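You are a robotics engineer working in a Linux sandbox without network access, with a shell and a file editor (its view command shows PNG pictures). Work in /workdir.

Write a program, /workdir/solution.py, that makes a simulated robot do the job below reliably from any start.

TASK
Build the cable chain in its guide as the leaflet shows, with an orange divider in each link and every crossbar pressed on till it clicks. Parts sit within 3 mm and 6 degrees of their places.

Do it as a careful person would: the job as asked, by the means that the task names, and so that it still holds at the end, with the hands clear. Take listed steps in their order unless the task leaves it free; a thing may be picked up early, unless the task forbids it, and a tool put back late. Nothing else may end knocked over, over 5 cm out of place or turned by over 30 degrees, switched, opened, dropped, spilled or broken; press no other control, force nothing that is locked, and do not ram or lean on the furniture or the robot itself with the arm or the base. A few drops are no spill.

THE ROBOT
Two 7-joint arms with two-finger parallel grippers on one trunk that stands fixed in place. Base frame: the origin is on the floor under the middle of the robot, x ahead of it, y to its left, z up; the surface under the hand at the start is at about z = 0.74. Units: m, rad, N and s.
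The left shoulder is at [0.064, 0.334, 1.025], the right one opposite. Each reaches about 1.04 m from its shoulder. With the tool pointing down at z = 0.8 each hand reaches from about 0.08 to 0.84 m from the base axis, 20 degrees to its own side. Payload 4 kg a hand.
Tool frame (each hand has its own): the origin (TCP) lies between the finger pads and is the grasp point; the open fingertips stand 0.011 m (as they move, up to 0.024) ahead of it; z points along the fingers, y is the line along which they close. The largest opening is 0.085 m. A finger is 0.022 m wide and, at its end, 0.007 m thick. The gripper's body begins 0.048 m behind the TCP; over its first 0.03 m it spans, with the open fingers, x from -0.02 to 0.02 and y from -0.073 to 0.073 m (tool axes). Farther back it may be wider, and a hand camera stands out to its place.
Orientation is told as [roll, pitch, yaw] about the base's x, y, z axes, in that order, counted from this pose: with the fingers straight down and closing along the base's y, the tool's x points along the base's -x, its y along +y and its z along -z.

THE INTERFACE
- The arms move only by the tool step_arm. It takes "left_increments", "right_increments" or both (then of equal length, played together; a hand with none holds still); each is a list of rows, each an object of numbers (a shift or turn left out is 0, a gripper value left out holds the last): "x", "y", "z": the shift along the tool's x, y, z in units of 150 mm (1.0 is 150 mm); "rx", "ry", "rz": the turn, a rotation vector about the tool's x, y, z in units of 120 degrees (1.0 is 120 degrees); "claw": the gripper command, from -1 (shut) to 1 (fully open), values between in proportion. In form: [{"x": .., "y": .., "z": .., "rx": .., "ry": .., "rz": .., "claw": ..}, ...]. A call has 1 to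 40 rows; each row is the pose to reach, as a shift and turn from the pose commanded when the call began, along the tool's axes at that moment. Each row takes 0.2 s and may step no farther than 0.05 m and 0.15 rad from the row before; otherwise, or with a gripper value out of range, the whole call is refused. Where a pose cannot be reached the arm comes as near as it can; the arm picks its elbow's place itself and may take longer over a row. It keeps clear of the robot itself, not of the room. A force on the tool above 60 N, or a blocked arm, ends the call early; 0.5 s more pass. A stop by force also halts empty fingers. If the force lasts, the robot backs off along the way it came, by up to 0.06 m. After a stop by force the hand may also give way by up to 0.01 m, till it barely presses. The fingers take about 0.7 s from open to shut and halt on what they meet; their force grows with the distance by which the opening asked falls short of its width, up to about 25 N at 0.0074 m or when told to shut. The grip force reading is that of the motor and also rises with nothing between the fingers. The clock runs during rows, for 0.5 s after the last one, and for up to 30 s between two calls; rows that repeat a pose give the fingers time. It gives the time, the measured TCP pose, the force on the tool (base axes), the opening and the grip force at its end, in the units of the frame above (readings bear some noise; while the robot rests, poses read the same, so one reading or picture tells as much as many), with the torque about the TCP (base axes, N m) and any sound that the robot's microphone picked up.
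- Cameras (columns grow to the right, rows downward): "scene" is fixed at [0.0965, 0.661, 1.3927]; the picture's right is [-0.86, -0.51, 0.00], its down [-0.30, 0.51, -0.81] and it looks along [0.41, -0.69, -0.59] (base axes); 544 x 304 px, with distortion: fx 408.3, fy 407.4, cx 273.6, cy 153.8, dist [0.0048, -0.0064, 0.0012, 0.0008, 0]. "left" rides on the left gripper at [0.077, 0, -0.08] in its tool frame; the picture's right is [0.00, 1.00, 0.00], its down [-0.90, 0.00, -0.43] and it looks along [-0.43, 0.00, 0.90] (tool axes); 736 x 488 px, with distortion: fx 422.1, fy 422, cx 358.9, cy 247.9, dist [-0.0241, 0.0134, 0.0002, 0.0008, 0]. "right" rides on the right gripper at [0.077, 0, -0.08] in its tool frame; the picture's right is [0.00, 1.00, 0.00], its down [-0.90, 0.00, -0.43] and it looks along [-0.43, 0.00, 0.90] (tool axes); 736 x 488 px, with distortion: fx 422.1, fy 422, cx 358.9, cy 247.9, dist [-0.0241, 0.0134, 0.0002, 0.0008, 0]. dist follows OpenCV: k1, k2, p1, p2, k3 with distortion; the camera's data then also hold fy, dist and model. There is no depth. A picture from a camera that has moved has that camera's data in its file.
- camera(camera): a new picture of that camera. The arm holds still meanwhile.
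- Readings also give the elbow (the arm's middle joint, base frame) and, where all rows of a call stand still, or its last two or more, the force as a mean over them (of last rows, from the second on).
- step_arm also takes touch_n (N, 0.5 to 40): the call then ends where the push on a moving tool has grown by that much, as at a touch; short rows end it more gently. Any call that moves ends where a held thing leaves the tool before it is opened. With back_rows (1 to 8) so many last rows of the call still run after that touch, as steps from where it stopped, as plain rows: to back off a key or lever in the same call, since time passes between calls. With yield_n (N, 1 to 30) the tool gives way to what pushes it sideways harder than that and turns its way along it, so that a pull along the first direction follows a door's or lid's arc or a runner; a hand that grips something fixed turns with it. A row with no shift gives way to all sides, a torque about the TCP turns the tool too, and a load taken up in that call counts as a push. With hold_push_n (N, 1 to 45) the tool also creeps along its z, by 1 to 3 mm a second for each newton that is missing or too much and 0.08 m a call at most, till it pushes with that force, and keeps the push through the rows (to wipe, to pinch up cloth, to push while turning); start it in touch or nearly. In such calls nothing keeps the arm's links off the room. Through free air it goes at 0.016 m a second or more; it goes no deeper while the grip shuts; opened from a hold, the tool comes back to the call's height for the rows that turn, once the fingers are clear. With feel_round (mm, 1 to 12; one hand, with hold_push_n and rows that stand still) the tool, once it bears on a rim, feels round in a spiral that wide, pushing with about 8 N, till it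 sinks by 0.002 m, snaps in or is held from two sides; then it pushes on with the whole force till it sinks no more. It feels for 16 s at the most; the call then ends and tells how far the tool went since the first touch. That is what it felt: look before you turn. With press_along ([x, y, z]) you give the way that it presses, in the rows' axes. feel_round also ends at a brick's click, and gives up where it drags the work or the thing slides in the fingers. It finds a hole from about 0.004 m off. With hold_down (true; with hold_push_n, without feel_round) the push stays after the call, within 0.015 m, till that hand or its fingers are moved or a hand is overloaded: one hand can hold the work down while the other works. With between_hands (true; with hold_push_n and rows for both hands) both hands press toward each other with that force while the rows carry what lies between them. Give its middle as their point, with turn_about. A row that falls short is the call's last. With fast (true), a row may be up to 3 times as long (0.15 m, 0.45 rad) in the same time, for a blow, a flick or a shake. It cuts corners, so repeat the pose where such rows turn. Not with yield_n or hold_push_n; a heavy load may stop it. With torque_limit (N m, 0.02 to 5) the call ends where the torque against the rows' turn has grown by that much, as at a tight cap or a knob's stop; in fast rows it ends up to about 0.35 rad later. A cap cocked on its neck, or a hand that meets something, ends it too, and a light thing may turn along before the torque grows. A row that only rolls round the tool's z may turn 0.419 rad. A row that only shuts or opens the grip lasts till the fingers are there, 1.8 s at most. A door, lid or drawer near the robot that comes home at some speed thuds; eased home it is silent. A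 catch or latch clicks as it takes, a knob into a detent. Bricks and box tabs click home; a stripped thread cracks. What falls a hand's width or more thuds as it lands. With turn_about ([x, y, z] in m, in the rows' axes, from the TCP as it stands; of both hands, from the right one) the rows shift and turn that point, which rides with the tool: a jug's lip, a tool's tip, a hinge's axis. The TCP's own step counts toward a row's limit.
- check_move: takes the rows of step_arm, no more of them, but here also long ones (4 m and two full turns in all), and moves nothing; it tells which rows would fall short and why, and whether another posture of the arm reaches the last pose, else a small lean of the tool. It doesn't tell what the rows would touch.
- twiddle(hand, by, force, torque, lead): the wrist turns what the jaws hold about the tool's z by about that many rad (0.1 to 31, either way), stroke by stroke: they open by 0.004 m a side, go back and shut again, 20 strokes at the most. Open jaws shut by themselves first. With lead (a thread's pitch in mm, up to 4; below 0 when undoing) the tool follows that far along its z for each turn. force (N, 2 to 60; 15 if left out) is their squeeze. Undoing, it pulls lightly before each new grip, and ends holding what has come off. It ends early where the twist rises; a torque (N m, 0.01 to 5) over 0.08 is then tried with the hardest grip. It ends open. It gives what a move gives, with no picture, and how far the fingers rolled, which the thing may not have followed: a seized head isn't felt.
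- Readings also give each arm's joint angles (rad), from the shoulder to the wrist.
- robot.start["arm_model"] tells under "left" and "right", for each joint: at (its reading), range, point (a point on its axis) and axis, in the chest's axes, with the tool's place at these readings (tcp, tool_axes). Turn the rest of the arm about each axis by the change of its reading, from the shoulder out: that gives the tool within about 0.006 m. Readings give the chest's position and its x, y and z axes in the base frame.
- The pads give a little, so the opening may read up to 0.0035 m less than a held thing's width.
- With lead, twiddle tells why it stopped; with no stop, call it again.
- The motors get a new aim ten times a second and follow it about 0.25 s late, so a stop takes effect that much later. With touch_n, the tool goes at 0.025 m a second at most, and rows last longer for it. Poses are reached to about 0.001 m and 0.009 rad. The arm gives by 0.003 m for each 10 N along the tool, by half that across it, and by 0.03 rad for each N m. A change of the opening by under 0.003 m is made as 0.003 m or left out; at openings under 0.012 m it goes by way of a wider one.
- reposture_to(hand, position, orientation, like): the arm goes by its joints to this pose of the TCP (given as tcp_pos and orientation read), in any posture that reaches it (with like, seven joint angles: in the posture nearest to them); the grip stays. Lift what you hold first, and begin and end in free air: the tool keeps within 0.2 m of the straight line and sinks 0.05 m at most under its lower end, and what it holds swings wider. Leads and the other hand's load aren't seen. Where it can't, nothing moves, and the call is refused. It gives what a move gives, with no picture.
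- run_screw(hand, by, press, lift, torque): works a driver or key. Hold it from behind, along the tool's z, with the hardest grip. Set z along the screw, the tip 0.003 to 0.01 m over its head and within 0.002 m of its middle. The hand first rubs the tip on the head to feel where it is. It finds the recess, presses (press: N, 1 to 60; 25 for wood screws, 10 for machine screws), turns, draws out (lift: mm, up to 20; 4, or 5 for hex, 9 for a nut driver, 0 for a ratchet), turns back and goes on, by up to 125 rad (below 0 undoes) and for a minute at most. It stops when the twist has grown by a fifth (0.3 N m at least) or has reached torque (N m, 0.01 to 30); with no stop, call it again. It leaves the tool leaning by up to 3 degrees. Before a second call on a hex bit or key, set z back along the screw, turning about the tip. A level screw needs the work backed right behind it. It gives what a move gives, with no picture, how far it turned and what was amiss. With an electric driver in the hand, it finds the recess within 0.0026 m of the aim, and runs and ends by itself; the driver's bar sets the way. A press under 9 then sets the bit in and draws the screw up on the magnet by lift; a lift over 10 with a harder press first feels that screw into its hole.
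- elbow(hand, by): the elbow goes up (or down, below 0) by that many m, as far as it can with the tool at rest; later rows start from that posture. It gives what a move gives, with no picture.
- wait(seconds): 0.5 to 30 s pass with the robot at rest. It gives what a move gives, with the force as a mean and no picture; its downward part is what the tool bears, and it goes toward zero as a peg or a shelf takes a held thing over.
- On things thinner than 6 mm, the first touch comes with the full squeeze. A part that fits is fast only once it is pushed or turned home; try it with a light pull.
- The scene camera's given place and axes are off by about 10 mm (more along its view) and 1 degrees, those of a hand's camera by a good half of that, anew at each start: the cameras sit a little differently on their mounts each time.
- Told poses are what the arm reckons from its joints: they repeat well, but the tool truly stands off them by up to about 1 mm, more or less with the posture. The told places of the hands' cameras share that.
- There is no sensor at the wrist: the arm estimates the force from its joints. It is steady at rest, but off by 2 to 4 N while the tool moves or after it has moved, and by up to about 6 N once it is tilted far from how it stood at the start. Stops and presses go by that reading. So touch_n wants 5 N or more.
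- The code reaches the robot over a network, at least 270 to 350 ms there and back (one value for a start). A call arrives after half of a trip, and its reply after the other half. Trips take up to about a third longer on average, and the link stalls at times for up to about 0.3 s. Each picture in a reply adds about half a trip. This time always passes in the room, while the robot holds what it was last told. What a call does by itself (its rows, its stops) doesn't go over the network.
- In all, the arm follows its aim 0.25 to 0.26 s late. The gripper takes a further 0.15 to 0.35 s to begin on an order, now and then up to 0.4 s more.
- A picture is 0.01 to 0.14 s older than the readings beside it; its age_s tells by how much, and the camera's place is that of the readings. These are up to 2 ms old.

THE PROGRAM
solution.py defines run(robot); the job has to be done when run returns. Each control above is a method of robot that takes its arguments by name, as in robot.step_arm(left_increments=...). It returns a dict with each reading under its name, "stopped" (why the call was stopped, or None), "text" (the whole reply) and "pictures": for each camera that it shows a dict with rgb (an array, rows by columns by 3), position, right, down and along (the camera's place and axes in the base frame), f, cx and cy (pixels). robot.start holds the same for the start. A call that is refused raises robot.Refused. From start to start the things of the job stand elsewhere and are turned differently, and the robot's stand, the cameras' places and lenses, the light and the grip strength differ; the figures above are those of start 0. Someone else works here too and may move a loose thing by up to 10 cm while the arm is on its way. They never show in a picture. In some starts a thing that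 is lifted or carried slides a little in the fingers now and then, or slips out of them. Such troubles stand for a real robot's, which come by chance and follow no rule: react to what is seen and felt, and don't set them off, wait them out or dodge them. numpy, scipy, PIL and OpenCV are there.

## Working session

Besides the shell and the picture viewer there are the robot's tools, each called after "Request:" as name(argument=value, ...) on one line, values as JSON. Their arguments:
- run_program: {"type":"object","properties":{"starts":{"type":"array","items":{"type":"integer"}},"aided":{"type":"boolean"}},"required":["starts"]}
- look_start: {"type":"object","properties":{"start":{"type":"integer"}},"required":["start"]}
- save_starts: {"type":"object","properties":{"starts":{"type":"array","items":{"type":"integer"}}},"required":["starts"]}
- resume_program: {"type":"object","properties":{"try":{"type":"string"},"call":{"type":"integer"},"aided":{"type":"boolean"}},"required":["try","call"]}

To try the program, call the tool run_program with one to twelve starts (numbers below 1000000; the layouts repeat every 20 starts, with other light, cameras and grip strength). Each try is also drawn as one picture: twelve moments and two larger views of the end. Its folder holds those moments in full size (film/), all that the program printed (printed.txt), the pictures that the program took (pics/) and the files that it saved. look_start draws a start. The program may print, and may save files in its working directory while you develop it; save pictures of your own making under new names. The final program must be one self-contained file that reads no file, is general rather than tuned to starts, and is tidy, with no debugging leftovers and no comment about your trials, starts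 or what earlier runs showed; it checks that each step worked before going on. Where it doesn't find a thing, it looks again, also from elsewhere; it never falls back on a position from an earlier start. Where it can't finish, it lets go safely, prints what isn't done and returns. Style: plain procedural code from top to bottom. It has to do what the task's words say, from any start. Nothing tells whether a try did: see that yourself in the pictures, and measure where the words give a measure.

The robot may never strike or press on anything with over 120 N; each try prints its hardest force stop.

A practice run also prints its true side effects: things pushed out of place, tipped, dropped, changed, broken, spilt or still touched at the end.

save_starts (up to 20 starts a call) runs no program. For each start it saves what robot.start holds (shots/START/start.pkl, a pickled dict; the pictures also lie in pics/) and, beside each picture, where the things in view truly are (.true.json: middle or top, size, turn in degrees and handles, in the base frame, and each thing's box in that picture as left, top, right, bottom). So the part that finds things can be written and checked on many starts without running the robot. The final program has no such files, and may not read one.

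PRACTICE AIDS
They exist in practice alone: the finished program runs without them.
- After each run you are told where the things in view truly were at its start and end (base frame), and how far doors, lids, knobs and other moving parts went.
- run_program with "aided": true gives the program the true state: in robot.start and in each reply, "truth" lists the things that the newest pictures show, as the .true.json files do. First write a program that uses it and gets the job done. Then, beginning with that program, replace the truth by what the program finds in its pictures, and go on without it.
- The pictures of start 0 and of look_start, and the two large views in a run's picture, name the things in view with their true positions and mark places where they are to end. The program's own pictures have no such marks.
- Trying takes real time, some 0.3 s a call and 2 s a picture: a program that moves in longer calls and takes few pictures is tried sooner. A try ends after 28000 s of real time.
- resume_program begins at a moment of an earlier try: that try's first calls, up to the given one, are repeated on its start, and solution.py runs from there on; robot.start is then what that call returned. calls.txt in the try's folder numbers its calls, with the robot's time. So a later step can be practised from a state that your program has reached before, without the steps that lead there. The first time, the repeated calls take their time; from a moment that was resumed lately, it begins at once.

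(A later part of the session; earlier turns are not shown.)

View /workdir/v/a.png

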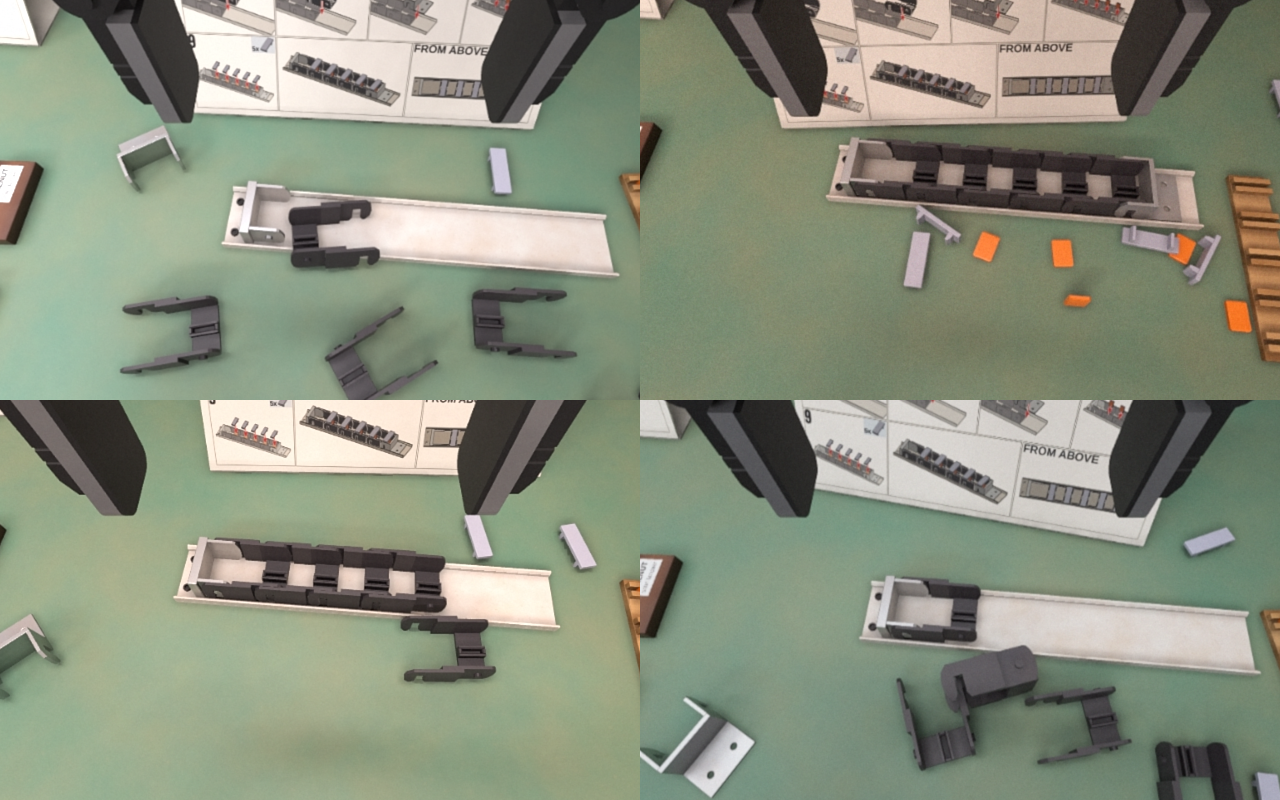

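```bash
cd /workdir; ls; cat mk.sh; wc -l src/*.py; cat src/a_geom.py src/b_shape.py
```

```text
base.py
dims.py
e1.py
g1.pkl
g1.py
g2.pkl
g2.py
g3.py
g4.pkl
g4.py
g5.py
g6.py
k1.py
lib.py
mk.sh
mkexp.py
mont.py
mounts.pkl
pads.pkl
pics
runs
shots
solution.py
src
start0
t1.py
t2.py
t3.py
t4.py
t5.py
top.py
tr.py
v
vis0.py
worlds.pkl
x_survey.py
#!/bin/bash
cd /workdir
if [ "$1" = final ]; then cat src/[a-y]*.py > solution.py; else cat src/[a-z]*.py > solution.py; fi
python -c "import ast;ast.parse(open('solution.py').read())" && wc -l solution.py
  106 src/a_geom.py
  132 src/b_shape.py
  331 src/c_see.py
   58 src/d_arm.py
   63 src/e_move.py
  233 src/f_plan.py
  296 src/g_work.py
   83 src/z_debug.py
 1302 total
"""Builds the cable chain: five links, the end bracket, five dividers, five crossbars.

Poses are 4x4 matrices. Shapes are written in millimetres, all else is in metres.
"""
from itertools import product

import cv2
import numpy as np
from scipy import fft
from scipy.spatial import ConvexHull, cKDTree
from scipy.spatial.transform import Rotation

inv = np.linalg.inv
norm = np.linalg.norm
HANDS = ("left", "right")
TABLE = 0.740
WIDEST = 0.085
TOOL_DOWN = np.diag([-1.0, 1.0, -1.0, 1.0])
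MOUNT = np.array([[0, -0.903, -0.4296, 0.077], [1, 0, 0, 0], [0, -0.4296, 0.903, -0.0804], [0, 0, 0, 1]])
EDGE = 0.03
CORNERS = np.array(list(product((0, 1), (2, 3), (4, 5))))
CELL = 0.0025
MAP_X, MAP_Y = (0.2, 1.099), (-0.65, 0.469)
LAYERS = (0.002, 0.013, 0.035, 0.265)
ON_TABLE = [0.01, 0.01, 1e-4, 2e-4, 2e-4, 0.1]


# ---------------------------------------------------------------- poses

def frame(shift=(0, 0, 0), turn=(0, 0, 0)):
    T = np.eye(4)
    T[:3, :3] = cv2.Rodrigues(np.array(turn, float))[0]
    T[:3, 3] = shift
    return T


def flat(x, y, z, yaw):
    return frame((x, y, z), (0, 0, yaw))


def tool_at(x, y, z, yaw=0.0, lean=0.0):
    """Tool pose; yaw is where the camera looks, lean swings the fingers that way."""
    return flat(x, y, z, yaw) @ frame(turn=(0, -lean, 0)) @ TOOL_DOWN


def raised(T, by):
    return frame((0, 0, by)) @ T


def at_height(T, z):
    return raised(T, z - T[2, 3])


def turn_of(R):
    return Rotation.from_matrix(R[:3, :3]).as_rotvec()


def yaw_of(T):
    return np.arctan2(T[1, 0], T[0, 0])


def wrap(angle):
    return (angle + np.pi) % (2 * np.pi) - np.pi


def place(T, points):
    return points @ T[:3, :3].T + T[:3, 3]


def apart(A, B):
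    """Distance and angle between two poses."""
    return norm(A[:3, 3] - B[:3, 3]), norm(turn_of(A[:3, :3].T @ B[:3, :3]))


def between(A, B, step, turn):
    """Poses from A (left out) to B in steps no longer than given."""
    distance, angle = apart(A, B)
    count = max(1, int(np.ceil(max(distance / step, angle / turn))))
    w = turn_of(A[:3, :3].T @ B[:3, :3])
    poses = []
    for s in np.arange(1, count + 1) / count:
        T = A @ frame(turn=w * s)
        T[:3, 3] = A[:3, 3] + (B[:3, 3] - A[:3, 3]) * s
        poses.append(T)
    return poses


def heading(T):
    """Yaw of a tool pose, told by its closing axis."""
    return np.arctan2(-T[0, 1], T[1, 1])


def swing(A, B, long_way=False):
    """Tool poses from A (left out) to B that turn about the vertical the short or the long way round."""
    yaw = wrap(heading(B) - heading(A))
    if long_way:
        yaw -= np.copysign(2 * np.pi, yaw)
    rest = turn_of((flat(0, 0, 0, yaw) @ A)[:3, :3].T @ B[:3, :3])
    shift = B[:3, 3] - A[:3, 3]
    count = int(max(norm(shift) / 0.04, (abs(yaw) + norm(rest)) / 0.14)) + 1
    poses = []
    for s in np.arange(1, count + 1) / count:
        T = flat(0, 0, 0, yaw * s) @ A @ frame(turn=rest * s)
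        T[:3, 3] = A[:3, 3] + shift * s
        poses.append(T)
    return poses


# ---------------------------------------------------------------- shapes

def box(x0, x1, y0, y1, z0, z1):
    return [(x, y, z) for x in (x0, x1) for y in (y0, y1) for z in (z0, z1)]


def plate(profile, y0, y1):
    return [(x, y, z) for x, z in profile for y in (y0, y1)]


def rail(profile, x0, x1):
    return [(x, y, z) for y, z in profile for x in (x0, x1)]


def pairs(*solids):
    return [s for solid in solids for s in (solid, [(x, -y, z) for x, y, z in solid])]


def hook_plates(slot, back):
    """Both side plates with a slot open downward at x = slot, reaching back to x = back."""
    a, b = slot - 4.2, slot + 4.2
    nose = [(a, 5), (a - 3.2, 0), (a - 6, 0), (a - 10.5, 7), (a - 11.8, 17), (a - 10.5, 27),
            (a - 5.1, 33.4), (a, 33.4)]
    body = [(b, 5), (b + 3, 0), (back, 0), (back, 33.4), (b, 33.4)]
    return pairs(plate(nose, 26, 29), box(a, b, 26, 29, 21, 33.4), plate(body, 26, 29))


def pin_plates(pin, back, z):
    """Both inner plates with their pins at x = pin, standing at height z."""
    side = [(back, 0), (pin + 10.3, 0), (pin + 14, 5), (pin + 16, 17), (pin + 14, 29),
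            (pin + 10.3, 34), (back, 34)]
    stud = [(pin + 3.5 * np.cos(a), 17 + 3.5 * np.sin(a)) for a in np.arange(16) * np.pi / 8]
    solids = pairs(plate(side, 22.5, 25.5), plate(stud, 25.5, 28.5))
    return [[(x, y, h + z) for x, y, h in solid] for solid in solids]


def faces_of(solids):
    return [np.unique(ConvexHull(np.array(s) / 1000).equations.round(7), axis=0) for s in solids]


def make_shape(solids, step=0.002):
    """Faces, points along the sharp edges and points over the surface of a union of convex solids."""
    faces, points, ways, skin = faces_of(solids), [], [], []
    for solid in solids:
        corners = np.array(solid) / 1000
        hull = ConvexHull(corners)
        for i, triangle in enumerate(hull.simplices):
            for k, other in enumerate(hull.neighbors[i]):
                if other > i and hull.equations[i, :3] @ hull.equations[other, :3] < 0.9:
                    a, b = corners[np.delete(triangle, k)]
                    count = int(norm(b - a) / step)
                    points += [a + (b - a) * (n + 0.5) / count for n in range(count)]
                    ways += [(b - a) / norm(b - a)] * count
            a, b, c = corners[triangle]
            count = int(max(norm(b - a), norm(c - a)) / step) + 1
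            u, v = np.mgrid[:count + 1, :count + 1].reshape(2, -1, 1) / count
            skin.append((a + u * (b - a) + v * (c - a))[(u + v).ravel() < 1.001])
    points, ways, skin = np.array(points), np.array(ways), np.vstack(skin)
    across = np.cross(ways, [0.31, 0.57, 0.76])
    across /= norm(across, axis=1)[:, None]
    angles = (np.arange(36) * np.pi / 18 + 0.01)[:, None, None]
    ring = points + 1e-4 * (np.cos(angles) * across + np.sin(angles) * np.cross(ways, across))
    filled = np.any([(ring @ F[:, :3].T + F[:, 3]).max(-1) < 1e-6 for F in faces], axis=0).mean(0)
    once = np.sort(np.unique((points / 3e-4).round(), axis=0, return_index=True)[1])
    sharp = once[(filled[once] < 0.44) | ((filled[once] > 0.6) & (filled[once] < 0.9))]
    skin = skin[np.unique((skin / (1.5 * step)).round(), axis=0, return_index=True)[1]]
    corners = np.vstack(solids) / 1000
    return {"faces": faces, "points": points[sharp], "ways": ways[sharp], "skin": skin, "step": step,
            "low": corners.min(0), "high": corners.max(0), "radius": norm(corners, axis=1).max()}


def line_shape(lines, step=0.001):
    """A shape that is known only by some edges."""
    points, ways = [], []
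    for a, b in np.array(lines) / 1000:
        count = int(norm(b - a) / step)
        points += [a + (b - a) * (n + 0.5) / count for n in range(count)]
        ways += [(b - a) / norm(b - a)] * count
    return {"points": np.array(points), "ways": np.array(ways), "step": step}


PAD_LINES = [[(-10.97, 42.73, -22), (-10.98, 42.77, 5)], [(-7, 42.7, 10.44), (6, 42.7, 10.45)],
             [(10.98, 44.22, -25), (10.94, 44.27, 5)], [(10.97, 49.36, -25), (10.93, 49.39, 5)],
             [(10.8, 44.5, 7.45), (10.8, 48.6, 7.45)], [(11.15, 45, -27.17), (11.15, 48.7, -27.17)]]
DIVIDER = [(-10, 0), (10, 0), (10, 27.5), (8.5, 29), (-8.5, 29), (-10, 27.5)]
SHAPES = {
    "link": make_shape(
        pin_plates(28, -10.2, 0) + hook_plates(-28, -10.2)
        + pairs(box(-10.2, 9.9, 25.5, 29, 0, 34),
                rail([(2.4, 3.8), (5.3, 3.8), (5.3, 12), (3.45, 12), (2.4, 10)], 14.4, 41.5))
        + [box(14.4, 41.5, -22.5, 22.5, 0, 3.8), box(14.4, 16.9, -2.4, 2.4, 3.8, 12),
           box(39, 41.5, -2.4, 2.4, 3.8, 12)]),
    "end bracket": make_shape(
        hook_plates(-22, -4) + [box(-4, 1, -29, 29, 0, 34), box(1, 38, -29, 29, 0, 3)]),
    "divider": make_shape([plate(DIVIDER, -2, 2)], 0.001),
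    "divider ends": dict(make_shape([plate(DIVIDER, -2, 2)], 0.001), **line_shape(
        4 * [[(x, -1.01, z), (x, 1.01, z)] for x, z in DIVIDER]
        + pairs([(10, 2, 0), (10, 2, 6)], [(-10, 2, 0), (-10, 2, 6)]))),
    "crossbar": make_shape(
        [box(-9, 9, -29, 29, 10, 14)]
        + pairs(rail([(17.7, 0), (20, 0), (22.2, 4), (22.2, 10), (17.7, 10)], -8, 8)), 0.0015),
    "guide": make_shape(
        pin_plates(0, -18.5, 4) + pairs(rail([(30, 4), (34, 4), (34, 11), (32, 11), (30, 7.5)], -50, 360))
        + [box(-28, -18.5, -29, 29, 4, 38), box(-50, 360, -34, 34, 0, 4)]),
    "rack": make_shape(
        [box(-20, 20, -100, 100, 0, 8)]
        + [box(-20, 20, 42 * k + y, 42 * k + y + 5.7, 8, 16) for k in range(-2, 3) for y in (-8.5, 2.8)]),
    "pads": dict(line_shape(pairs(*PAD_LINES)), faces=[]),
    "leaflet": make_shape([rail([(0, 0), (0.9, 0), (148.9, 265), (148, 265)], -210, 210)], 0.006),
}


def thing(kind, pose):
    return {"kind": kind, "shape": SHAPES[kind], "pose": pose, "built": False}


def tip_ahead(opening):
    """How far the fingertips stand ahead of the TCP."""
    return np.sqrt(0.057 ** 2 - (opening / 2 - 0.0058) ** 2) - 0.0333 + 0.0002


def gripper_boxes(opening):
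    """Boxes round the gripper in the tool frame, pads first, as rows of x0 x1 y0 y1 z0 z1."""
    w, tip = 500 * opening, 1000 * tip_ahead(opening)
    finger = [(-11, 11, w, w + 6.5, tip - 37.5, tip), (-7.5, 7.5, w + 6.5, w + 12, tip - 37.5, tip - 6),
              (-15, 15, w - 8, w + 31, -50, tip - 37.5)]
    sides = [b for x0, x1, y0, y1, z0, z1 in finger
             for b in ((x0, x1, y0, y1, z0, z1), (x0, x1, -y1, -y0, z0, z1))]
    body = [(-20, 20, -74, 74, -95, -45), (-56, 99, -45, 45, -125, -80), (-45, 84, -46, 46, -185, -125)]
    return np.array(sides + body) / 1000
```

```bash
cd /workdir; cat src/c_see.py
```

```text
# ---------------------------------------------------------------- pictures

def make_view(picture, opening, mount):
    """A picture with its camera, its colours relative to the table's and its edge field."""
    told = np.eye(4)
    axes = np.array([picture["right"], picture["down"], picture["along"]]).T
    told[:3, :3] = Rotation.from_matrix(axes).as_matrix()
    told[:3, 3] = picture["position"]
    view = {key: picture[key] for key in ("f", "fy", "cx", "cy", "dist")}
    view.update(tool=told @ inv(MOUNT), camera=told @ inv(MOUNT) @ mount)
    view["fingers"] = faces_of([box(*b) for b in 1000 * gripper_boxes(opening)[:6]])
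    rgb = cv2.GaussianBlur(np.asarray(picture["rgb"], np.float32), (0, 0), 0.6)
    few = rgb[::4, ::4].reshape(-1, 3)
    green = (few[:, 1] + 20) / (few[:, 0] + few[:, 2] + 40)
    view["colour"] = rgb / np.maximum(np.median(few[green > np.percentile(green, 80)], axis=0), 5)
    view["image"] = np.sqrt(view["colour"] + 0.05).astype(np.float32)
    view["edges"] = edge_field(view["image"])
    view["clear"] = np.ones(rgb.shape[:2], np.float32)
    for b in gripper_boxes(opening)[:6]:
        corners = to_pixels(view, place(inv(mount), np.array(box(*b))))
        cv2.fillConvexPoly(view["clear"], cv2.convexHull(corners.astype(np.int32)), 0)
    view["clear"] = cv2.erode(view["clear"], np.ones((11, 11)))
    return view


def in_orange(view):
    """The view with nothing left in it but how orange each pixel is."""
    colour = view["colour"] + 0.01
    image = np.dstack([0.12 * np.clip(colour[..., 0] / colour[..., 2] - 1.9, 0, 0.8)] * 3).astype(np.float32)
    return dict(view, image=image, edges=edge_field(image))


def edge_field(image):
    """Per pixel, the edge's strength (0 to 1) times cos and sin of twice its normal's angle."""
    gx = cv2.Sobel(image, cv2.CV_32F, 1, 0, scale=1 / 8)
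    gy = cv2.Sobel(image, cv2.CV_32F, 0, 1, scale=1 / 8)
    xx, yy, xy = (gx * gx).sum(-1), (gy * gy).sum(-1), (gx * gy).sum(-1)
    return np.dstack([xx - yy, 2 * xy]) / (xx + yy + EDGE ** 2)[..., None]


def to_pixels(view, Q):
    z = np.maximum(Q[..., 2], 1e-3)
    x, y = Q[..., 0] / z, Q[..., 1] / z
    k1, k2, p1, p2, k3 = view["dist"]
    r = np.minimum(x * x + y * y, 2)
    gain = 1 + r * (k1 + r * (k2 + r * k3))
    return np.stack([view["f"] * (x * gain + 2 * p1 * x * y + p2 * (r + 2 * x * x)) + view["cx"],
                     view["fy"] * (y * gain + p1 * (r + 2 * y * y) + 2 * p2 * x * y) + view["cy"]], -1)


def in_picture(view, uv, rim=5):
    return ((uv > rim) & (uv < np.array(view["image"].shape[1::-1]) - 1 - rim)).all(-1)


def sample(image, uv, how=cv2.INTER_LINEAR):
    return cv2.remap(image, uv.astype(np.float32), None, how, borderMode=cv2.BORDER_REPLICATE)


def hidden(faces, eye, points, grow=-3e-5):
    """Which points lie behind one of the solids as seen from the eye."""
    out = np.zeros(len(points), bool)
    for F in faces:
        rate = (points - eye) @ F[:, :3].T
        share = (grow - F[:, :3] @ eye - F[:, 3]) / np.where(np.abs(rate) < 1e-12, 1e-12, rate)
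        out |= np.where(rate < 0, share, 0).max(1) < np.where(rate >= 0, share, 1).min(1).clip(None, 1)
    return out


def in_sight(view, item, points, others):
    """Indices of the item's points that the picture shows."""
    eye, world = view["camera"][:3, 3], place(item["pose"], points)
    shown = np.flatnonzero(in_picture(view, to_pixels(view, place(inv(view["camera"]), world))))
    screens = [(item["shape"]["faces"], item["pose"], -3e-5)]
    if item["kind"] not in ("pads", "divider ends"):
        screens.append((view["fingers"], view["tool"], 5e-4))
    screens += [(o["shape"]["faces"], o["pose"], -3e-5) for o in others if o is not item
                and apart(o["pose"], item["pose"])[0] < o["shape"]["radius"] + item["shape"]["radius"] + 0.04]
    for faces, pose, grow in screens:
        if len(shown):
            back = inv(pose)
            shown = shown[~hidden(faces, place(back, eye), place(back, world[shown]), grow)]
    return shown


def outline(view, item, others):
    """Points and directions of the item's edges in the picture, a few pixels apart."""
    shape, local = item["shape"], inv(view["camera"]) @ item["pose"]
    stride = max(1, int(3.5 * norm(local[:3, 3]) / view["f"] / shape["step"] + 0.5))
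    points, ways = shape["points"][::stride], shape["ways"][::stride]
    rays = points - inv(local)[:3, 3]
    sideways = np.abs((rays * ways).sum(1)) < 0.96 * norm(rays, axis=1)
    points, ways = points[sideways], ways[sideways]
    shown = in_sight(view, item, points, others)
    return points[shown], ways[shown]


def project(view, poses, points, ways):
    """Pixels and unit normals of edge points, for one pose or a stack of them."""
    local = inv(view["camera"]) @ poses
    turned = np.swapaxes(local[..., :3, :3], -1, -2)
    Q = points @ turned + local[..., None, :3, 3]
    uv = to_pixels(view, Q)
    along = to_pixels(view, Q + 1e-3 * ways @ turned) - uv
    return uv, along[..., ::-1] * [1, -1] / (norm(along, axis=-1, keepdims=True) + 1e-9)


def edge_scores(views, item, poses, others=(), blur=0.7):
    """For each pose, how well the pictures' edges bear the item out, and how many points tell."""
    total, count = np.zeros(len(poses)), 0
    for view in views:
        points, ways = outline(view, item, others)
        if len(points) >= 8:
            uv, n = project(view, poses, points, ways)
            field = sample(cv2.GaussianBlur(view["edges"], (0, 0), blur), uv)
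            agree = field[..., 0] * (n[..., 0] ** 2 - n[..., 1] ** 2) + field[..., 1] * 2 * n[..., 0] * n[..., 1]
            total += (agree * in_picture(view, uv, 0)).sum(1)
            count += len(points)
    return total / max(count, 1), count


def nearest_edges(view, uv, normals, reach):
    """Offsets along the normals to the likeliest edge within reach (pixels), and weights for them."""
    steps = np.arange(-reach - 1, reach + 1.01, 0.25)
    line = uv[:, None] + steps[:, None] * normals[:, None]
    along = (normals[:, ::-1] * [1, -1])[:, None]
    profile = sum(sample(view["image"], line + k * along, cv2.INTER_CUBIC) for k in (-1.5, 0, 1.5)) / 3
    slope, steps = norm(profile[:, 4:] - profile[:, :-4], axis=-1), steps[3:-3]
    before, peak, after = slope[:, :-2], slope[:, 1:-1], slope[:, 2:]
    merit = ((peak >= before) & (peak > after)) * np.sqrt(peak) * np.exp(-0.5 * (steps / (0.6 * reach)) ** 2)
    best = np.arange(len(uv)), merit.argmax(1)
    bend = np.minimum(before[best] - 2 * peak[best] + after[best], -1e-9)
    offsets = steps[best[1]] + 0.125 * np.clip((before[best] - after[best]) / bend, -1, 1)
    return offsets, np.clip(peak[best] / EDGE - 0.4, 0, 1) * (merit[best] > 0)


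def fit(views, item, slack, others=(), reaches=(4, 3, 2, 2), axes=None):
    """Moves the item on to its edges; slack is the doubt in its pose, along and about the axes (or its own)."""
    first = item["pose"]
    T = np.eye(4) if axes is None else inv(axes) @ first
    twist = np.block([[T[:3, :3], np.cross(T[:3, 3], T[:3, :3].T).T], [np.zeros((3, 3)), T[:3, :3]]])
    prior = twist.T @ np.diag(1 / np.array(slack) ** 2) @ twist
    seen = [(view, *outline(view, item, others)) for view in views]
    for reach in np.repeat(reaches, 2):
        off = inv(first) @ item["pose"]
        H, g = prior.copy(), -prior @ np.r_[off[:3, 3], turn_of(off)]
        for view, points, ways in seen:
            if len(points) >= 8:
                uv, normals = project(view, item["pose"], points, ways)
                misfit, weights = nearest_edges(view, uv, normals, reach)
                weights = weights / (1 + (misfit / (0.3 * reach)) ** 2)
                local = inv(view["camera"]) @ item["pose"]
                Q = place(local, points)
                slopes = np.c_[normals, -(normals * Q[:, :2]).sum(1) / Q[:, 2]] * view["f"] / Q[:, 2:]
                slopes = np.c_[slopes @ local[:3, :3], np.cross(points, slopes @ local[:3, :3])]
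                H += (slopes.T * weights) @ slopes
                g += (slopes.T * weights) @ misfit
        change = np.linalg.solve(H, g)
        item["pose"] = item["pose"] @ frame(change[:3], change[3:])


def pose_grid(*spans):
    """Small poses on a grid; each span is (axis 0 to 5, half width, step)."""
    axes = [np.arange(-round(half / step), round(half / step) + 1) * step for _, half, step in spans]
    values = np.zeros((int(np.prod([len(a) for a in axes])), 6))
    values[:, [span[0] for span in spans]] = np.stack(np.meshgrid(*axes), -1).reshape(len(values), -1)
    poses = np.tile(np.eye(4), (len(values), 1, 1))
    poses[:, :3, :3] = Rotation.from_rotvec(values[:, 3:]).as_matrix()
    poses[:, :3, 3] = values[:, :3]
    return poses


def search(views, item, spans, blur, others=()):
    """Moves the item to the pose of a grid round it that the edges bear out best."""
    poses = item["pose"] @ pose_grid(*spans)
    item["pose"] = poses[edge_scores(views, item, poses, others, blur)[0].argmax()]


def support(views, item, others=()):
    """How well the pictures show the item where it is thought to be, from 0 to 1."""
    score, count = edge_scores(views, item, item["pose"][None], others)
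    return score[0] * min(1.0, count / 30)


def locate(views, item, poses, slack, others=(), blur=2, axes=None):
    """Fits the item from its own pose and from the likeliest of the given ones; keeps the best and rates it."""
    corners = np.array(box(*np.c_[item["shape"]["low"], item["shape"]["high"]].ravel()))
    starts = [item["pose"]]
    for pose in poses[np.argsort(-edge_scores(views, item, poses, others, blur)[0])[:150]]:
        if len(starts) < 5 and all(norm(place(pose, corners) - place(T, corners), axis=1).max() > 0.002
                                   for T in starts):
            starts.append(pose)
    rated = []
    for pose in starts:
        trial = thing(item["kind"], pose)
        fit(views, trial, slack, others, axes=axes)
        moved = norm(place(trial["pose"], corners) - place(item["pose"], corners), axis=1).mean()
        rated.append((support(views, trial, others) - 3 * moved - 0.03 * bool(rated), trial["pose"]))
    score, item["pose"] = max(rated, key=lambda pair: pair[0])
    return score


def true_mount(views):
    """Where the camera truly sits in the tool frame, told by the open finger pads in its pictures."""
    views = [dict(view, camera=MOUNT, tool=np.eye(4)) for view in views]
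    pads = thing("pads", np.eye(4))
    search(views[:3], pads, [(0, 0.018, 0.002), (1, 0.014, 0.002), (2, 0.028, 0.002)], 5)
    search(views[:3], pads, [(axis, 0.0024, 0.0004) for axis in range(3)], 1.5)
    fit(views, pads, [0.01] * 6, reaches=(5, 4, 3, 3))
    return inv(pads["pose"]) @ MOUNT


# ---------------------------------------------------------------- finding things

# kind: yaws to try (from, to, step, in degrees) and the least support that counts
FINDING = {"guide": (-135, -45, 1, 0.4), "leaflet": (-135, -45, 1, 0.45), "rack": (0, 180, 1.5, 0.33),
           "link": (0, 360, 4, 0.34), "end bracket": (0, 360, 4, 0.38), "crossbar": (0, 180, 5, 0.48)}


def map_points(z):
    x, y = np.meshgrid(np.arange(*MAP_X, CELL), np.arange(*MAP_Y, CELL))
    return np.dstack([x, y, np.full_like(x, TABLE + z)])


def laid_out(view, z):
    """Pixels of the map's points at a height over the table, and which of them the picture shows."""
    uv = to_pixels(view, place(inv(view["camera"]), map_points(z)))
    return uv, in_picture(view, uv) & (sample(view["clear"], uv) > 0.99)


def edge_maps(views):
    """For each of some heights, the spectrum of the mean edge field of the pictures laid out on that plane."""
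    maps = []
    for z in LAYERS:
        total, count = 0, 0.3
        for view in views:
            uv, shown = laid_out(view, z)
            fine = edge_field(sample(view["image"], cv2.resize(uv, None, fx=2, fy=2)))
            total = total + cv2.resize(fine, shown.shape[::-1], interpolation=cv2.INTER_AREA) * shown[..., None]
            count = count + shown
        maps.append(fft.fft2(((total[..., 0] + 1j * total[..., 1]) / count).astype(np.complex64)))
    return maps


def guesses(maps, kind, yaws, count, nearest):
    """The poses on the table, beyond x = nearest, at which the kind's level edges match the maps best."""
    shape = SHAPES[kind]
    points, ways = shape["points"], shape["ways"]
    eyes = [np.array([np.cos(a), np.sin(a), 2.0]) for a in np.arange(8) * np.pi / 4 + 0.3]
    weights = np.mean([~hidden(shape["faces"], eye, points) for eye in eyes], axis=0) * (np.abs(ways[:, 2]) < 0.1)
    middle = (shape["low"] + shape["high"]) / 2 * [1, 1, 0]
    spots = (points - middle) @ [1, 1j, 0] / CELL
    normals = -(ways @ [1, 1j, 0]) ** 2 * weights
    best, best_yaw = np.zeros(maps[0].shape), np.zeros(maps[0].shape)
    for yaw in yaws:
        turned, spectrum = spots * np.exp(1j * yaw), 0
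        for z, layer in zip(LAYERS, maps):
            near = np.abs(points[:, 2] - z) < 0.004
            if near.any():
                stamp = np.zeros(layer.shape, np.complex64)
                where = np.rint(turned.imag[near]).astype(int), np.rint(turned.real[near]).astype(int)
                np.add.at(stamp, where, normals[near] * np.exp(2j * yaw))
                spectrum = spectrum + layer * fft.fft2(stamp).conj()
        score = fft.ifft2(spectrum).real
        best_yaw[score > best] = yaw
        best = np.maximum(best, score)
    best[:, np.arange(*MAP_X, CELL) < nearest] = 0
    peaks = np.argwhere(best == cv2.dilate(best, np.ones((5, 5))))
    peaks = peaks[np.argsort(-best[tuple(peaks.T)])[:count]]
    return [flat(MAP_X[0] + CELL * j, MAP_Y[0] + CELL * i, TABLE, best_yaw[i, j]) @ frame(-middle)
            for i, j in peaks]


def looks_right(views, item, others=()):
    """Whether the item's surface has the colour of its kind in the pictures."""
    skin = item["shape"]["skin"][::len(item["shape"]["skin"]) // 300 + 1]
    found = [np.ones((1, 3))]
    for view in views:
        points = place(inv(view["camera"]) @ item["pose"], skin[in_sight(view, item, skin, others)])
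        if len(points):
            found.append(sample(view["colour"], to_pixels(view, points)[None])[0])
    red, green, blue = np.median(np.vstack(found), axis=0)
    return {"link": green < 0.75 and red < 1.5 * green, "crossbar": green > 0.6 and blue > 1.19 * green,
            "end bracket": red < 1.4 * green, "rack": red > 1.35 * green, "divider": red > 2.3 * blue,
            "guide": green > 1, "leaflet": green > 1}[item["kind"]]


def overlap(one, other):
    """Whether two things would take up the same room."""
    if apart(one["pose"], other["pose"])[0] > one["shape"]["radius"] + other["shape"]["radius"]:
        return False
    for a, b in ((one, other), (other, one)):
        local = place(inv(b["pose"]) @ a["pose"], a["shape"]["skin"])
        if ((local > b["shape"]["low"] + 0.002) & (local < b["shape"]["high"] - 0.002)).all(1).mean() > 0.15:
            return True
    return False


def find(views, maps, kind, count, known, nearest):
    """Up to so many things of a kind that stand on the table, clear of the known ones."""
    first, last, step, least = FINDING[kind]
    rated = []
    for pose in guesses(maps, kind, np.radians(np.arange(first, last, step)), 2 * count + 8, nearest):
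        item = thing(kind, pose)
        if not any(overlap(item, other) for other in known):
            if kind == "leaflet":
                search(views, item, [(0, 0.024, 0.004), (1, 0.01, 0.002), (5, 0.02, 0.01)], 1.5)
            fit(views, item, ON_TABLE, known, reaches=(4, 3, 2))
            if looks_right(views, item, known):
                rated.append((support(views, item, known), item))
    found = []
    for score, item in sorted(rated, key=lambda pair: -pair[0]):
        if score > least and len(found) < count and not any(overlap(item, other) for other in found):
            found.append(item)
    return found


def table_bounds(views):
    """The table's near edge (x) and the wall that ends it on the right (y), from where its green ends."""
    green, count = 0, 0
    for view in views:
        uv, shown = laid_out(view, 0)
        colour = sample(cv2.blur(view["colour"], (3, 3)), uv)
        green = green + shown * (colour[..., 0] + colour[..., 2] < 2.22 * colour[..., 1])
        count = count + shown
    table = green > 0.5 * count
    x, y = np.arange(*MAP_X, CELL), np.arange(*MAP_Y, CELL)
    near = x[np.argmax(table[np.abs(y) < 0.35].mean(0) > 0.5)]
    rows = table[:, (x > near) & (x < near + 0.3)].mean(1) > 0.5
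    return near, y[np.argmax(rows)]
```

```bash
cd /workdir; cat src/d_arm.py src/e_move.py src/f_plan.py
```

```text
# ---------------------------------------------------------------- arm model

def read_arm(start, hand):
    model = start["arm_model"][hand]
    chest = np.eye(4)
    chest[:3, :3] = np.array(start["chest axes"]).T
    chest[:3, 3] = start["chest position"]
    tool = np.eye(4)
    tool[:3, :3] = Rotation.from_matrix(np.array(model["tool_axes"]).T).as_matrix()
    tool[:3, 3] = model["tcp"]
    axes = np.array(model["axis"]) @ chest[:3, :3].T
    return {"at": np.array(model["at"]), "range": np.array(model["range"]),
            "axes": axes / norm(axes, axis=1)[:, None],
            "points": place(chest, np.array(model["point"])), "tool": chest @ tool}


def forward(arm, joints):
    """Tool pose, Jacobian and joint places for the given joint angles."""
    R, t = np.eye(3), np.zeros(3)
    axes, points = np.empty((7, 3)), np.empty((7, 3))
    for i, angle in enumerate(joints - arm["at"]):
        axes[i] = R @ arm["axes"][i]
        points[i] = R @ arm["points"][i] + t
        R = R @ cv2.Rodrigues(arm["axes"][i] * angle)[0]
        t = points[i] - R @ arm["points"][i]
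    T = np.eye(4)
    T[:3] = R @ arm["tool"][:3]
    T[:3, 3] += t
    return T, np.vstack([np.cross(axes, T[:3, 3] - points).T, axes.T]), points


def solve_joints(arm, joints, goal):
    """Nearest joint angles that put the tool at a close-by goal, or None."""
    for _ in range(6):
        T, J, _ = forward(arm, joints)
        error = np.r_[goal[:3, 3] - T[:3, 3], cv2.Rodrigues(goal[:3, :3] @ T[:3, :3].T)[0].ravel()]
        if norm(error) < 5e-4:
            return joints
        joints = joints + J.T @ np.linalg.solve(J @ J.T + 1e-6 * np.eye(6), error)
    return None


def swivelled(arm, joints, by):
    """The posture with the same tool pose and the elbow swung so far round the shoulder-wrist line."""
    goal, _, points = forward(arm, joints)
    line = (points[5] - points[1]) / norm(points[5] - points[1])
    count = int(abs(by) / 0.04) + 1
    for _ in range(count):
        _, J, points = forward(arm, joints)
        free = np.linalg.svd(J)[2][-1]
        side = np.cross(line, points[3] - points[1])
        rate = (forward(arm, joints + 1e-3 * free)[2][3] - points[3]) @ side / (side @ side) / 1e-3
        joints = solve_joints(arm, joints + free * by / count / rate, goal)
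        if joints is None:
            return None
    return joints


# ---------------------------------------------------------------- moving

class Trouble(Exception):
    """A step did not go as planned."""


def reading(cell, hand, name):
    return cell["reply"][f"{hand}_{name}"]


def joints_of(cell, hand):
    return np.array(reading(cell, hand, "joint angles"))


def measured(cell, hand):
    T = np.eye(4)
    T[:3, :3] = Rotation.from_euler("xyz", reading(cell, hand, "orientation")).as_matrix()
    T[:3, 3] = reading(cell, hand, "tcp_pos")
    return T @ TOOL_DOWN


def send(cell, hand, poses, opening=None, **options):
    """Plays the poses as rows and keeps track of the pose that the arm is left aiming at."""
    begin = cell["aim"][hand]
    rows = []
    for T in poses:
        local = inv(begin) @ T
        values = np.r_[local[:3, 3] / 0.15, turn_of(local) / np.radians(120)]
        rows.append(dict(zip(("x", "y", "z", "rx", "ry", "rz"), values.tolist())))
        if opening is not None:
            rows[-1]["claw"] = 2 * opening / WIDEST - 1
    cell["reply"] = cell["robot"].step_arm(**{f"{hand}_increments": rows}, **options)
    stopped, now, aim = cell["reply"]["stopped"], measured(cell, hand), poses[-1].copy()
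    if stopped and "row's line" in stopped:
        line = aim[:3, 3] - begin[:3, 3]
        aim[:3, 3] = begin[:3, 3] + line * ((now[:3, 3] - begin[:3, 3]) @ line / max(line @ line, 1e-12))
    elif stopped:
        aim = now
    cell["aim"][hand] = aim
    return stopped


def travel(cell, hand, poses, opening=None):
    """Follows poses through free air."""
    for first in range(0, len(poses), 18):
        piece = poses[first:first + 18]
        if first + 18 >= len(poses):
            piece = piece + piece[-1:]
        stopped = send(cell, hand, piece, opening)
        if stopped:
            raise Trouble(f"the {hand} arm was stopped: {stopped}")
    if apart(measured(cell, hand), poses[-1])[0] > 0.008:
        cell["aim"][hand] = measured(cell, hand)
        raise Trouble(f"the {hand} arm fell short")


def set_posture(cell, hand, goal, joints):
    orientation = Rotation.from_matrix((goal @ TOOL_DOWN)[:3, :3]).as_euler("xyz")
    cell["reply"] = cell["robot"].reposture_to(hand=hand, position=goal[:3, 3].tolist(),
                                               orientation=orientation.tolist(), like=joints.tolist())
    cell["aim"][hand] = measured(cell, hand) if cell["reply"]["stopped"] else goal


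# ---------------------------------------------------------------- planning

HOME = {"left": tool_at(0.50, 0.32, 1.10, 2.6), "right": tool_at(0.50, -0.30, 1.10, 2.6)}
PARK = {"left": tool_at(0.42, 0.42, 1.10, 2.6), "right": tool_at(0.38, -0.31, 1.10, 2.6)}
POSTURE = {"left": [0, 0.3, 0, 1.3, 0, 1.5, 0.5], "right": [0.3, 0.32, 0.35, 1.33, -0.1, 1.53, -0.5]}
SWIVELS = {"left": (0, 0.4, -0.4), "right": (0, -0.35, -0.7, 0.3)}
ARM_ROOM = np.array([0.09, 0.09, 0.09, 0.09, 0.08, 0.075, 0.07, 0.07, 0.055, 0.05, 0, 0])
REACH = 0.722
HOVER = 0.065
LIFT = 0.055

# kind: the points (x, z) that the pads' middle line may pass through, how far the fingertips go past them,
# their least height, and for each way to close (turn from the part's y) the width and the opening to come with
GRIPS = {"link": ([(-0.004, 0.024), (-0.014, 0.024)], 0.011, 0.013, [(0, 0.058, 0.068)]),
         "end bracket": ([(-0.008, 0.024)], 0.011, 0.013, [(0, 0.058, 0.068)]),
         "divider": ([(0, 0.022)], 0.01, 0.012, [(0, 0.004, 0.02)]),
         "crossbar": ([(0, 0.012)], 0.0045, 0.0045, [(0, 0.058, 0.068), (np.pi / 2, 0.018, 0.03)])}


def grasps(kind):
    """Ways to hold a part: tool poses in its frame, upright or leaning about the closing axis."""
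    points, deepest, lowest, ways = GRIPS[kind]
    found = []
    for (rank, (x, z)), (turn, width, opening), flip, lean in product(
            enumerate(points), ways, (0, np.pi), np.radians(np.arange(-42, 43, 7))):
        depth = min(deepest, (z - lowest - 0.011 * abs(np.sin(lean))) / np.cos(lean))
        pose = tool_at(x, 0, z, turn + flip, lean) @ frame((0, 0, depth - tip_ahead(width)))
        found.append({"pose": pose, "width": width, "opening": opening, "builds": turn == 0,
                      "cost": 3 * lean ** 2 + 0.4 * max(lean, 0) + 0.1 * rank})
    return found


def skeleton(points, tool):
    """Points along the arm, from the shoulder to the TCP."""
    knots = np.array([points[1], points[3], points[5], tool[:3, 3]])
    share = np.array([0.25, 0.5, 0.75, 1])[:, None]
    return np.vstack([a + (b - a) * share for a, b in zip(knots, knots[1:])])


def gaps(boxes, pose, cloud):
    """For each box in the pose's frame, its distance to the nearest of the points."""
    local = place(inv(pose), cloud)
    local = local[(np.abs(local) < 0.21).all(1)][:, None]
    outside = np.maximum(boxes[:, 0::2] - local, local - boxes[:, 1::2]).clip(0)
    return np.sqrt((outside ** 2).sum(-1).min(0, initial=1.0))


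def surroundings(cell, hand, but=None):
    """What a hand has to keep clear of: the things on the table, the leaflet, the wall, the other arm."""
    clouds = {"low": [np.zeros((1, 3))], "leaflet": [np.zeros((1, 3))]}
    for item in cell["things"]:
        if item is not but:
            clouds["leaflet" if item["kind"] == "leaflet" else "low"].append(
                place(item["pose"], item["shape"]["skin"]))
    room = {name: np.vstack(parts) for name, parts in clouds.items()}
    other = HANDS[1 - HANDS.index(hand)]
    tool, _, points = forward(cell["arms"][other], cell["parked"][other])
    room.update(arm=cell["arms"][hand], tree=cKDTree(room["leaflet"]), other=skeleton(points, tool),
                plan=cKDTree(room["low"][:, :2]), edge=cell["edge"],
                wall=cell["wall"], guide=next((t["pose"][0, 3] for t in cell["things"]), 0.6))
    return room


def hand_clear(room, tool, opening, held=None, fingers=True):
    """Whether the gripper, and what it holds (shape, pose in the tool frame), touch nothing at this pose."""
    boxes = gripper_boxes(opening)
    corners = place(tool, boxes[:, CORNERS])
    need = np.array([0.002] * 4 + [0.004] * 2 + [0.008] * 3)
    if (corners[..., 1].min(1) < room["wall"] + 2 * need).any() or corners[..., 2].min() < TABLE + 0.002:
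        return False
    if (gaps(boxes, tool, room["leaflet"]) < need + 0.008).any():
        return False
    if held:
        bounds = np.c_[held[0]["low"], held[0]["high"]].reshape(1, 6)
        if (place(tool @ held[1], bounds[0, CORNERS])[:, 1].min() < room["wall"] + 0.004
                or gaps(bounds, tool @ held[1], room["leaflet"])[0] < 0.008):
            return False
    low = corners[..., 2].min(1) < TABLE + 0.052
    low[:4] &= fingers
    return not low.any() or (gaps(boxes[low], tool, room["low"]) > need[low]).all()


def follow(room, joints, poses, opening, held=None, fingers=True):
    """The joint angles after these poses, or None if the arm cannot follow them or would touch something."""
    arm = room["arm"]
    for tool in poses:
        joints = solve_joints(arm, joints, tool)
        if joints is None or joints[3] < 0.3 or abs(joints[5]) < 0.25:
            return None
        if (joints < arm["range"][:, 0] + 0.08).any() or (joints > arm["range"][:, 1] - 0.08).any():
            return None
        bones = skeleton(forward(arm, joints)[2], tool)
        if ((bones[:, 1] - ARM_ROOM < room["wall"]).any() or (room["tree"].query(bones)[0] < ARM_ROOM).any()
                or norm(bones[:, None] - room["other"], axis=-1).min() < 0.17
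                or not hand_clear(room, tool, opening, held, fingers)):
            return None
    return joints


def exposure(room, poses, held):
    """How much of a carry leads over other things, the chain or the table's edge, where a fall does harm."""
    spots = np.array([(tool @ held[1])[:2, 3] for tool in poses])
    near = np.clip((held[0]["radius"] + 0.03 - room["plan"].query(spots)[0]) / 0.03, 0, 1)
    chain = np.clip((0.07 - np.abs(spots[:, 0] - room["guide"])) / 0.03, 0, 1) * near
    return (0.15 + near + 2 * chain + 5 * (spots[:, 0] < room["edge"] + 0.07)).sum()


def route(room, joints, start, end, opening, held=None):
    """Free poses from start to end, straight or by way of the open table, and the joints there."""
    def moved(T, x, y, z):
        return frame((x, y, z) - T[:3, 3]) @ T

    (x0, y0, z0), (x1, y1, z1) = start[:3, 3], end[:3, 3]
    x, z = min(room["guide"] - 0.03, 0.55), (z0 + z1) / 2
    ways = [[]]
    for y in np.clip([y1, y0, (y0 + y1) / 2], -0.25, 0.25):
        middle = [moved(start, x, y, z), moved(end, x, y, z)]
        ways += [middle, [moved(start, min(x, x0), y0, z0)] + middle + [moved(end, min(x, x1), y1, z1)]]
    if held:
        lane = min(x1, room["guide"] - 0.095)
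        exits = [(x0 + 0.07 * np.cos(a), y0 + 0.07 * np.sin(a)) for a in np.arange(8) * np.pi / 4]
        ways += [[moved(start, *spot, z0), moved(end, lane, y1, z1)]
                 for spot in exits + [(lane, y0), (lane, y1), (lane, max(y0, -0.2)), (lane, min(y0, 0.2))]]
    paths = []
    for way, long_way in product(ways, (False, True)):
        knots = [start] + way + [end]
        paths.append([T for k in range(len(knots) - 1)
                      for T in swing(knots[k], knots[k + 1], long_way and k == len(way) // 2)])
    for poses in sorted(paths, key=lambda path: exposure(room, path, held)) if held else paths:
        reached = follow(room, joints, poses, opening, held)
        if reached is not None:
            return poses, reached
    return None, None


def stretch(arm, tool):
    """Distance from the shoulder to the wrist for a tool pose."""
    return norm(place(tool @ inv(arm["tool"]), arm["points"][5]) - arm["points"][1])


def hover_over(tool):
    return tool @ frame((0, 0, HOVER / tool[2, 2]))


def rehearse(cell, room, hand, part, grasp, goal):
    """Plays a whole pick and place on the arm model; gives the posture to begin in and the routes, or None."""
    pick, put = part["pose"] @ grasp["pose"], goal @ grasp["pose"]
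    hover, lifted = hover_over(pick), raised(pick, TABLE + LIFT - part["pose"][2, 3])
    above = raised(put, TABLE + LIFT - goal[2, 3])
    opening, width, held = grasp["opening"], grasp["width"], (part["shape"], inv(grasp["pose"]))
    for posture in cell["postures"][hand]:
        approach, joints = route(room, posture, HOME[hand], hover, opening)
        if joints is not None:
            joints = follow(room, joints, swing(hover, pick) + swing(pick, lifted), opening)
        if joints is not None:
            carry, joints = route(room, joints, lifted, above, width, held)
        if joints is not None and follow(room, joints, swing(above, put), opening, fingers=False) is not None:
            if route(room, joints, above, PARK[hand], opening)[0]:
                return {"hand": hand, "part": part, "grasp": grasp, "goal": goal, "posture": posture,
                        "approach": approach, "lifted": lifted, "carry": carry}
    return None


def plan(cell, part, goals, building):
    """The easiest way to bring a part to one of the goals, or None."""
    options = []
    for hand in HANDS:
        room = surroundings(cell, hand, but=part)
        for grasp in grasps(part["kind"]):
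            pick = part["pose"] @ grasp["pose"]
            far = max(stretch(room["arm"], T) for T in (pick, raised(pick, LIFT), hover_over(pick)))
            if far > REACH or building and not grasp["builds"]:
                continue
            if not all(hand_clear(room, T, grasp["opening"]) for T in between(hover_over(pick), pick, 0.02, 1)):
                continue
            for goal in goals:
                put = goal @ grasp["pose"]
                farthest = max(far, stretch(room["arm"], put), stretch(room["arm"], raised(put, LIFT)))
                if farthest < REACH and hand_clear(room, put, grasp["opening"], fingers=not building):
                    cost = grasp["cost"] + 12 * max(farthest - 0.67, 0) + farthest + 0.02 * apart(pick, put)[1]
                    options.append((cost, len(options), room, hand, grasp, goal))
    for _, _, room, hand, grasp, goal in sorted(options)[:24]:
        found = rehearse(cell, room, hand, part, grasp, goal)
        if found:
            return found
    return None


def free_spots(cell, part, goal):
    """Poses on the open table, within easy reach of both hands, where the part could be set down."""
    room = surroundings(cell, "left", but=part)
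    spots = [(x, y) for x in np.arange(cell["edge"] + 0.07, room["guide"], 0.02) for y in np.arange(-0.2, 0.2, 0.02)
             if room["plan"].query((x, y))[0] > part["shape"]["radius"] + 0.015]
    spots.sort(key=lambda spot: abs(spot[0] - 0.5) + 0.5 * abs(spot[1] - 0.5 * goal[1, 3]))
    chosen = []
    for spot in spots:
        if len(chosen) < 3 and all(norm(np.subtract(spot, other)) > 0.09 for other in chosen):
            chosen.append(spot)
    return [flat(x, y, TABLE, yaw) for x, y in chosen for yaw in np.arange(8) * np.pi / 4]


def plan_step(cell, parts, goals):
    """A plan that builds in one of the parts, else one that sets a part down where it can be taken better."""
    for part in parts:
        found = plan(cell, part, goals, True)
        if found:
            return dict(found, building=True)
    for part in parts:
        found = plan(cell, part, free_spots(cell, part, goals[0]), False)
        if found:
            return dict(found, building=False)
    return None


def slot_pose(guide, kind, number):
    """Where a part belongs; links, dividers and crossbars are numbered from 1 at the fixed bracket."""
    x, z = {"link": (56 * number - 28, 4), "end bracket": (302, 4),
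            "divider": (56 * number, 8), "crossbar": (56 * number, 29)}[kind]
    return guide @ frame((x / 1000, 0, z / 1000))


def new_cell(start):
    cell = {"reply": start, "things": [], "wall": -0.47, "edge": 0.2, "mounts": {},
            "arms": {hand: read_arm(start, hand) for hand in HANDS}, "postures": {}, "parked": {}}
    for hand, arm in cell["arms"].items():
        joints = solve_joints(arm, np.array(POSTURE[hand]), HOME[hand])
        cell["postures"][hand] = [swivelled(arm, joints, by) for by in SWIVELS[hand]]
        for tool in swing(HOME[hand], PARK[hand]):
            joints = solve_joints(arm, joints, tool)
        cell["parked"][hand] = joints
    return cell
```

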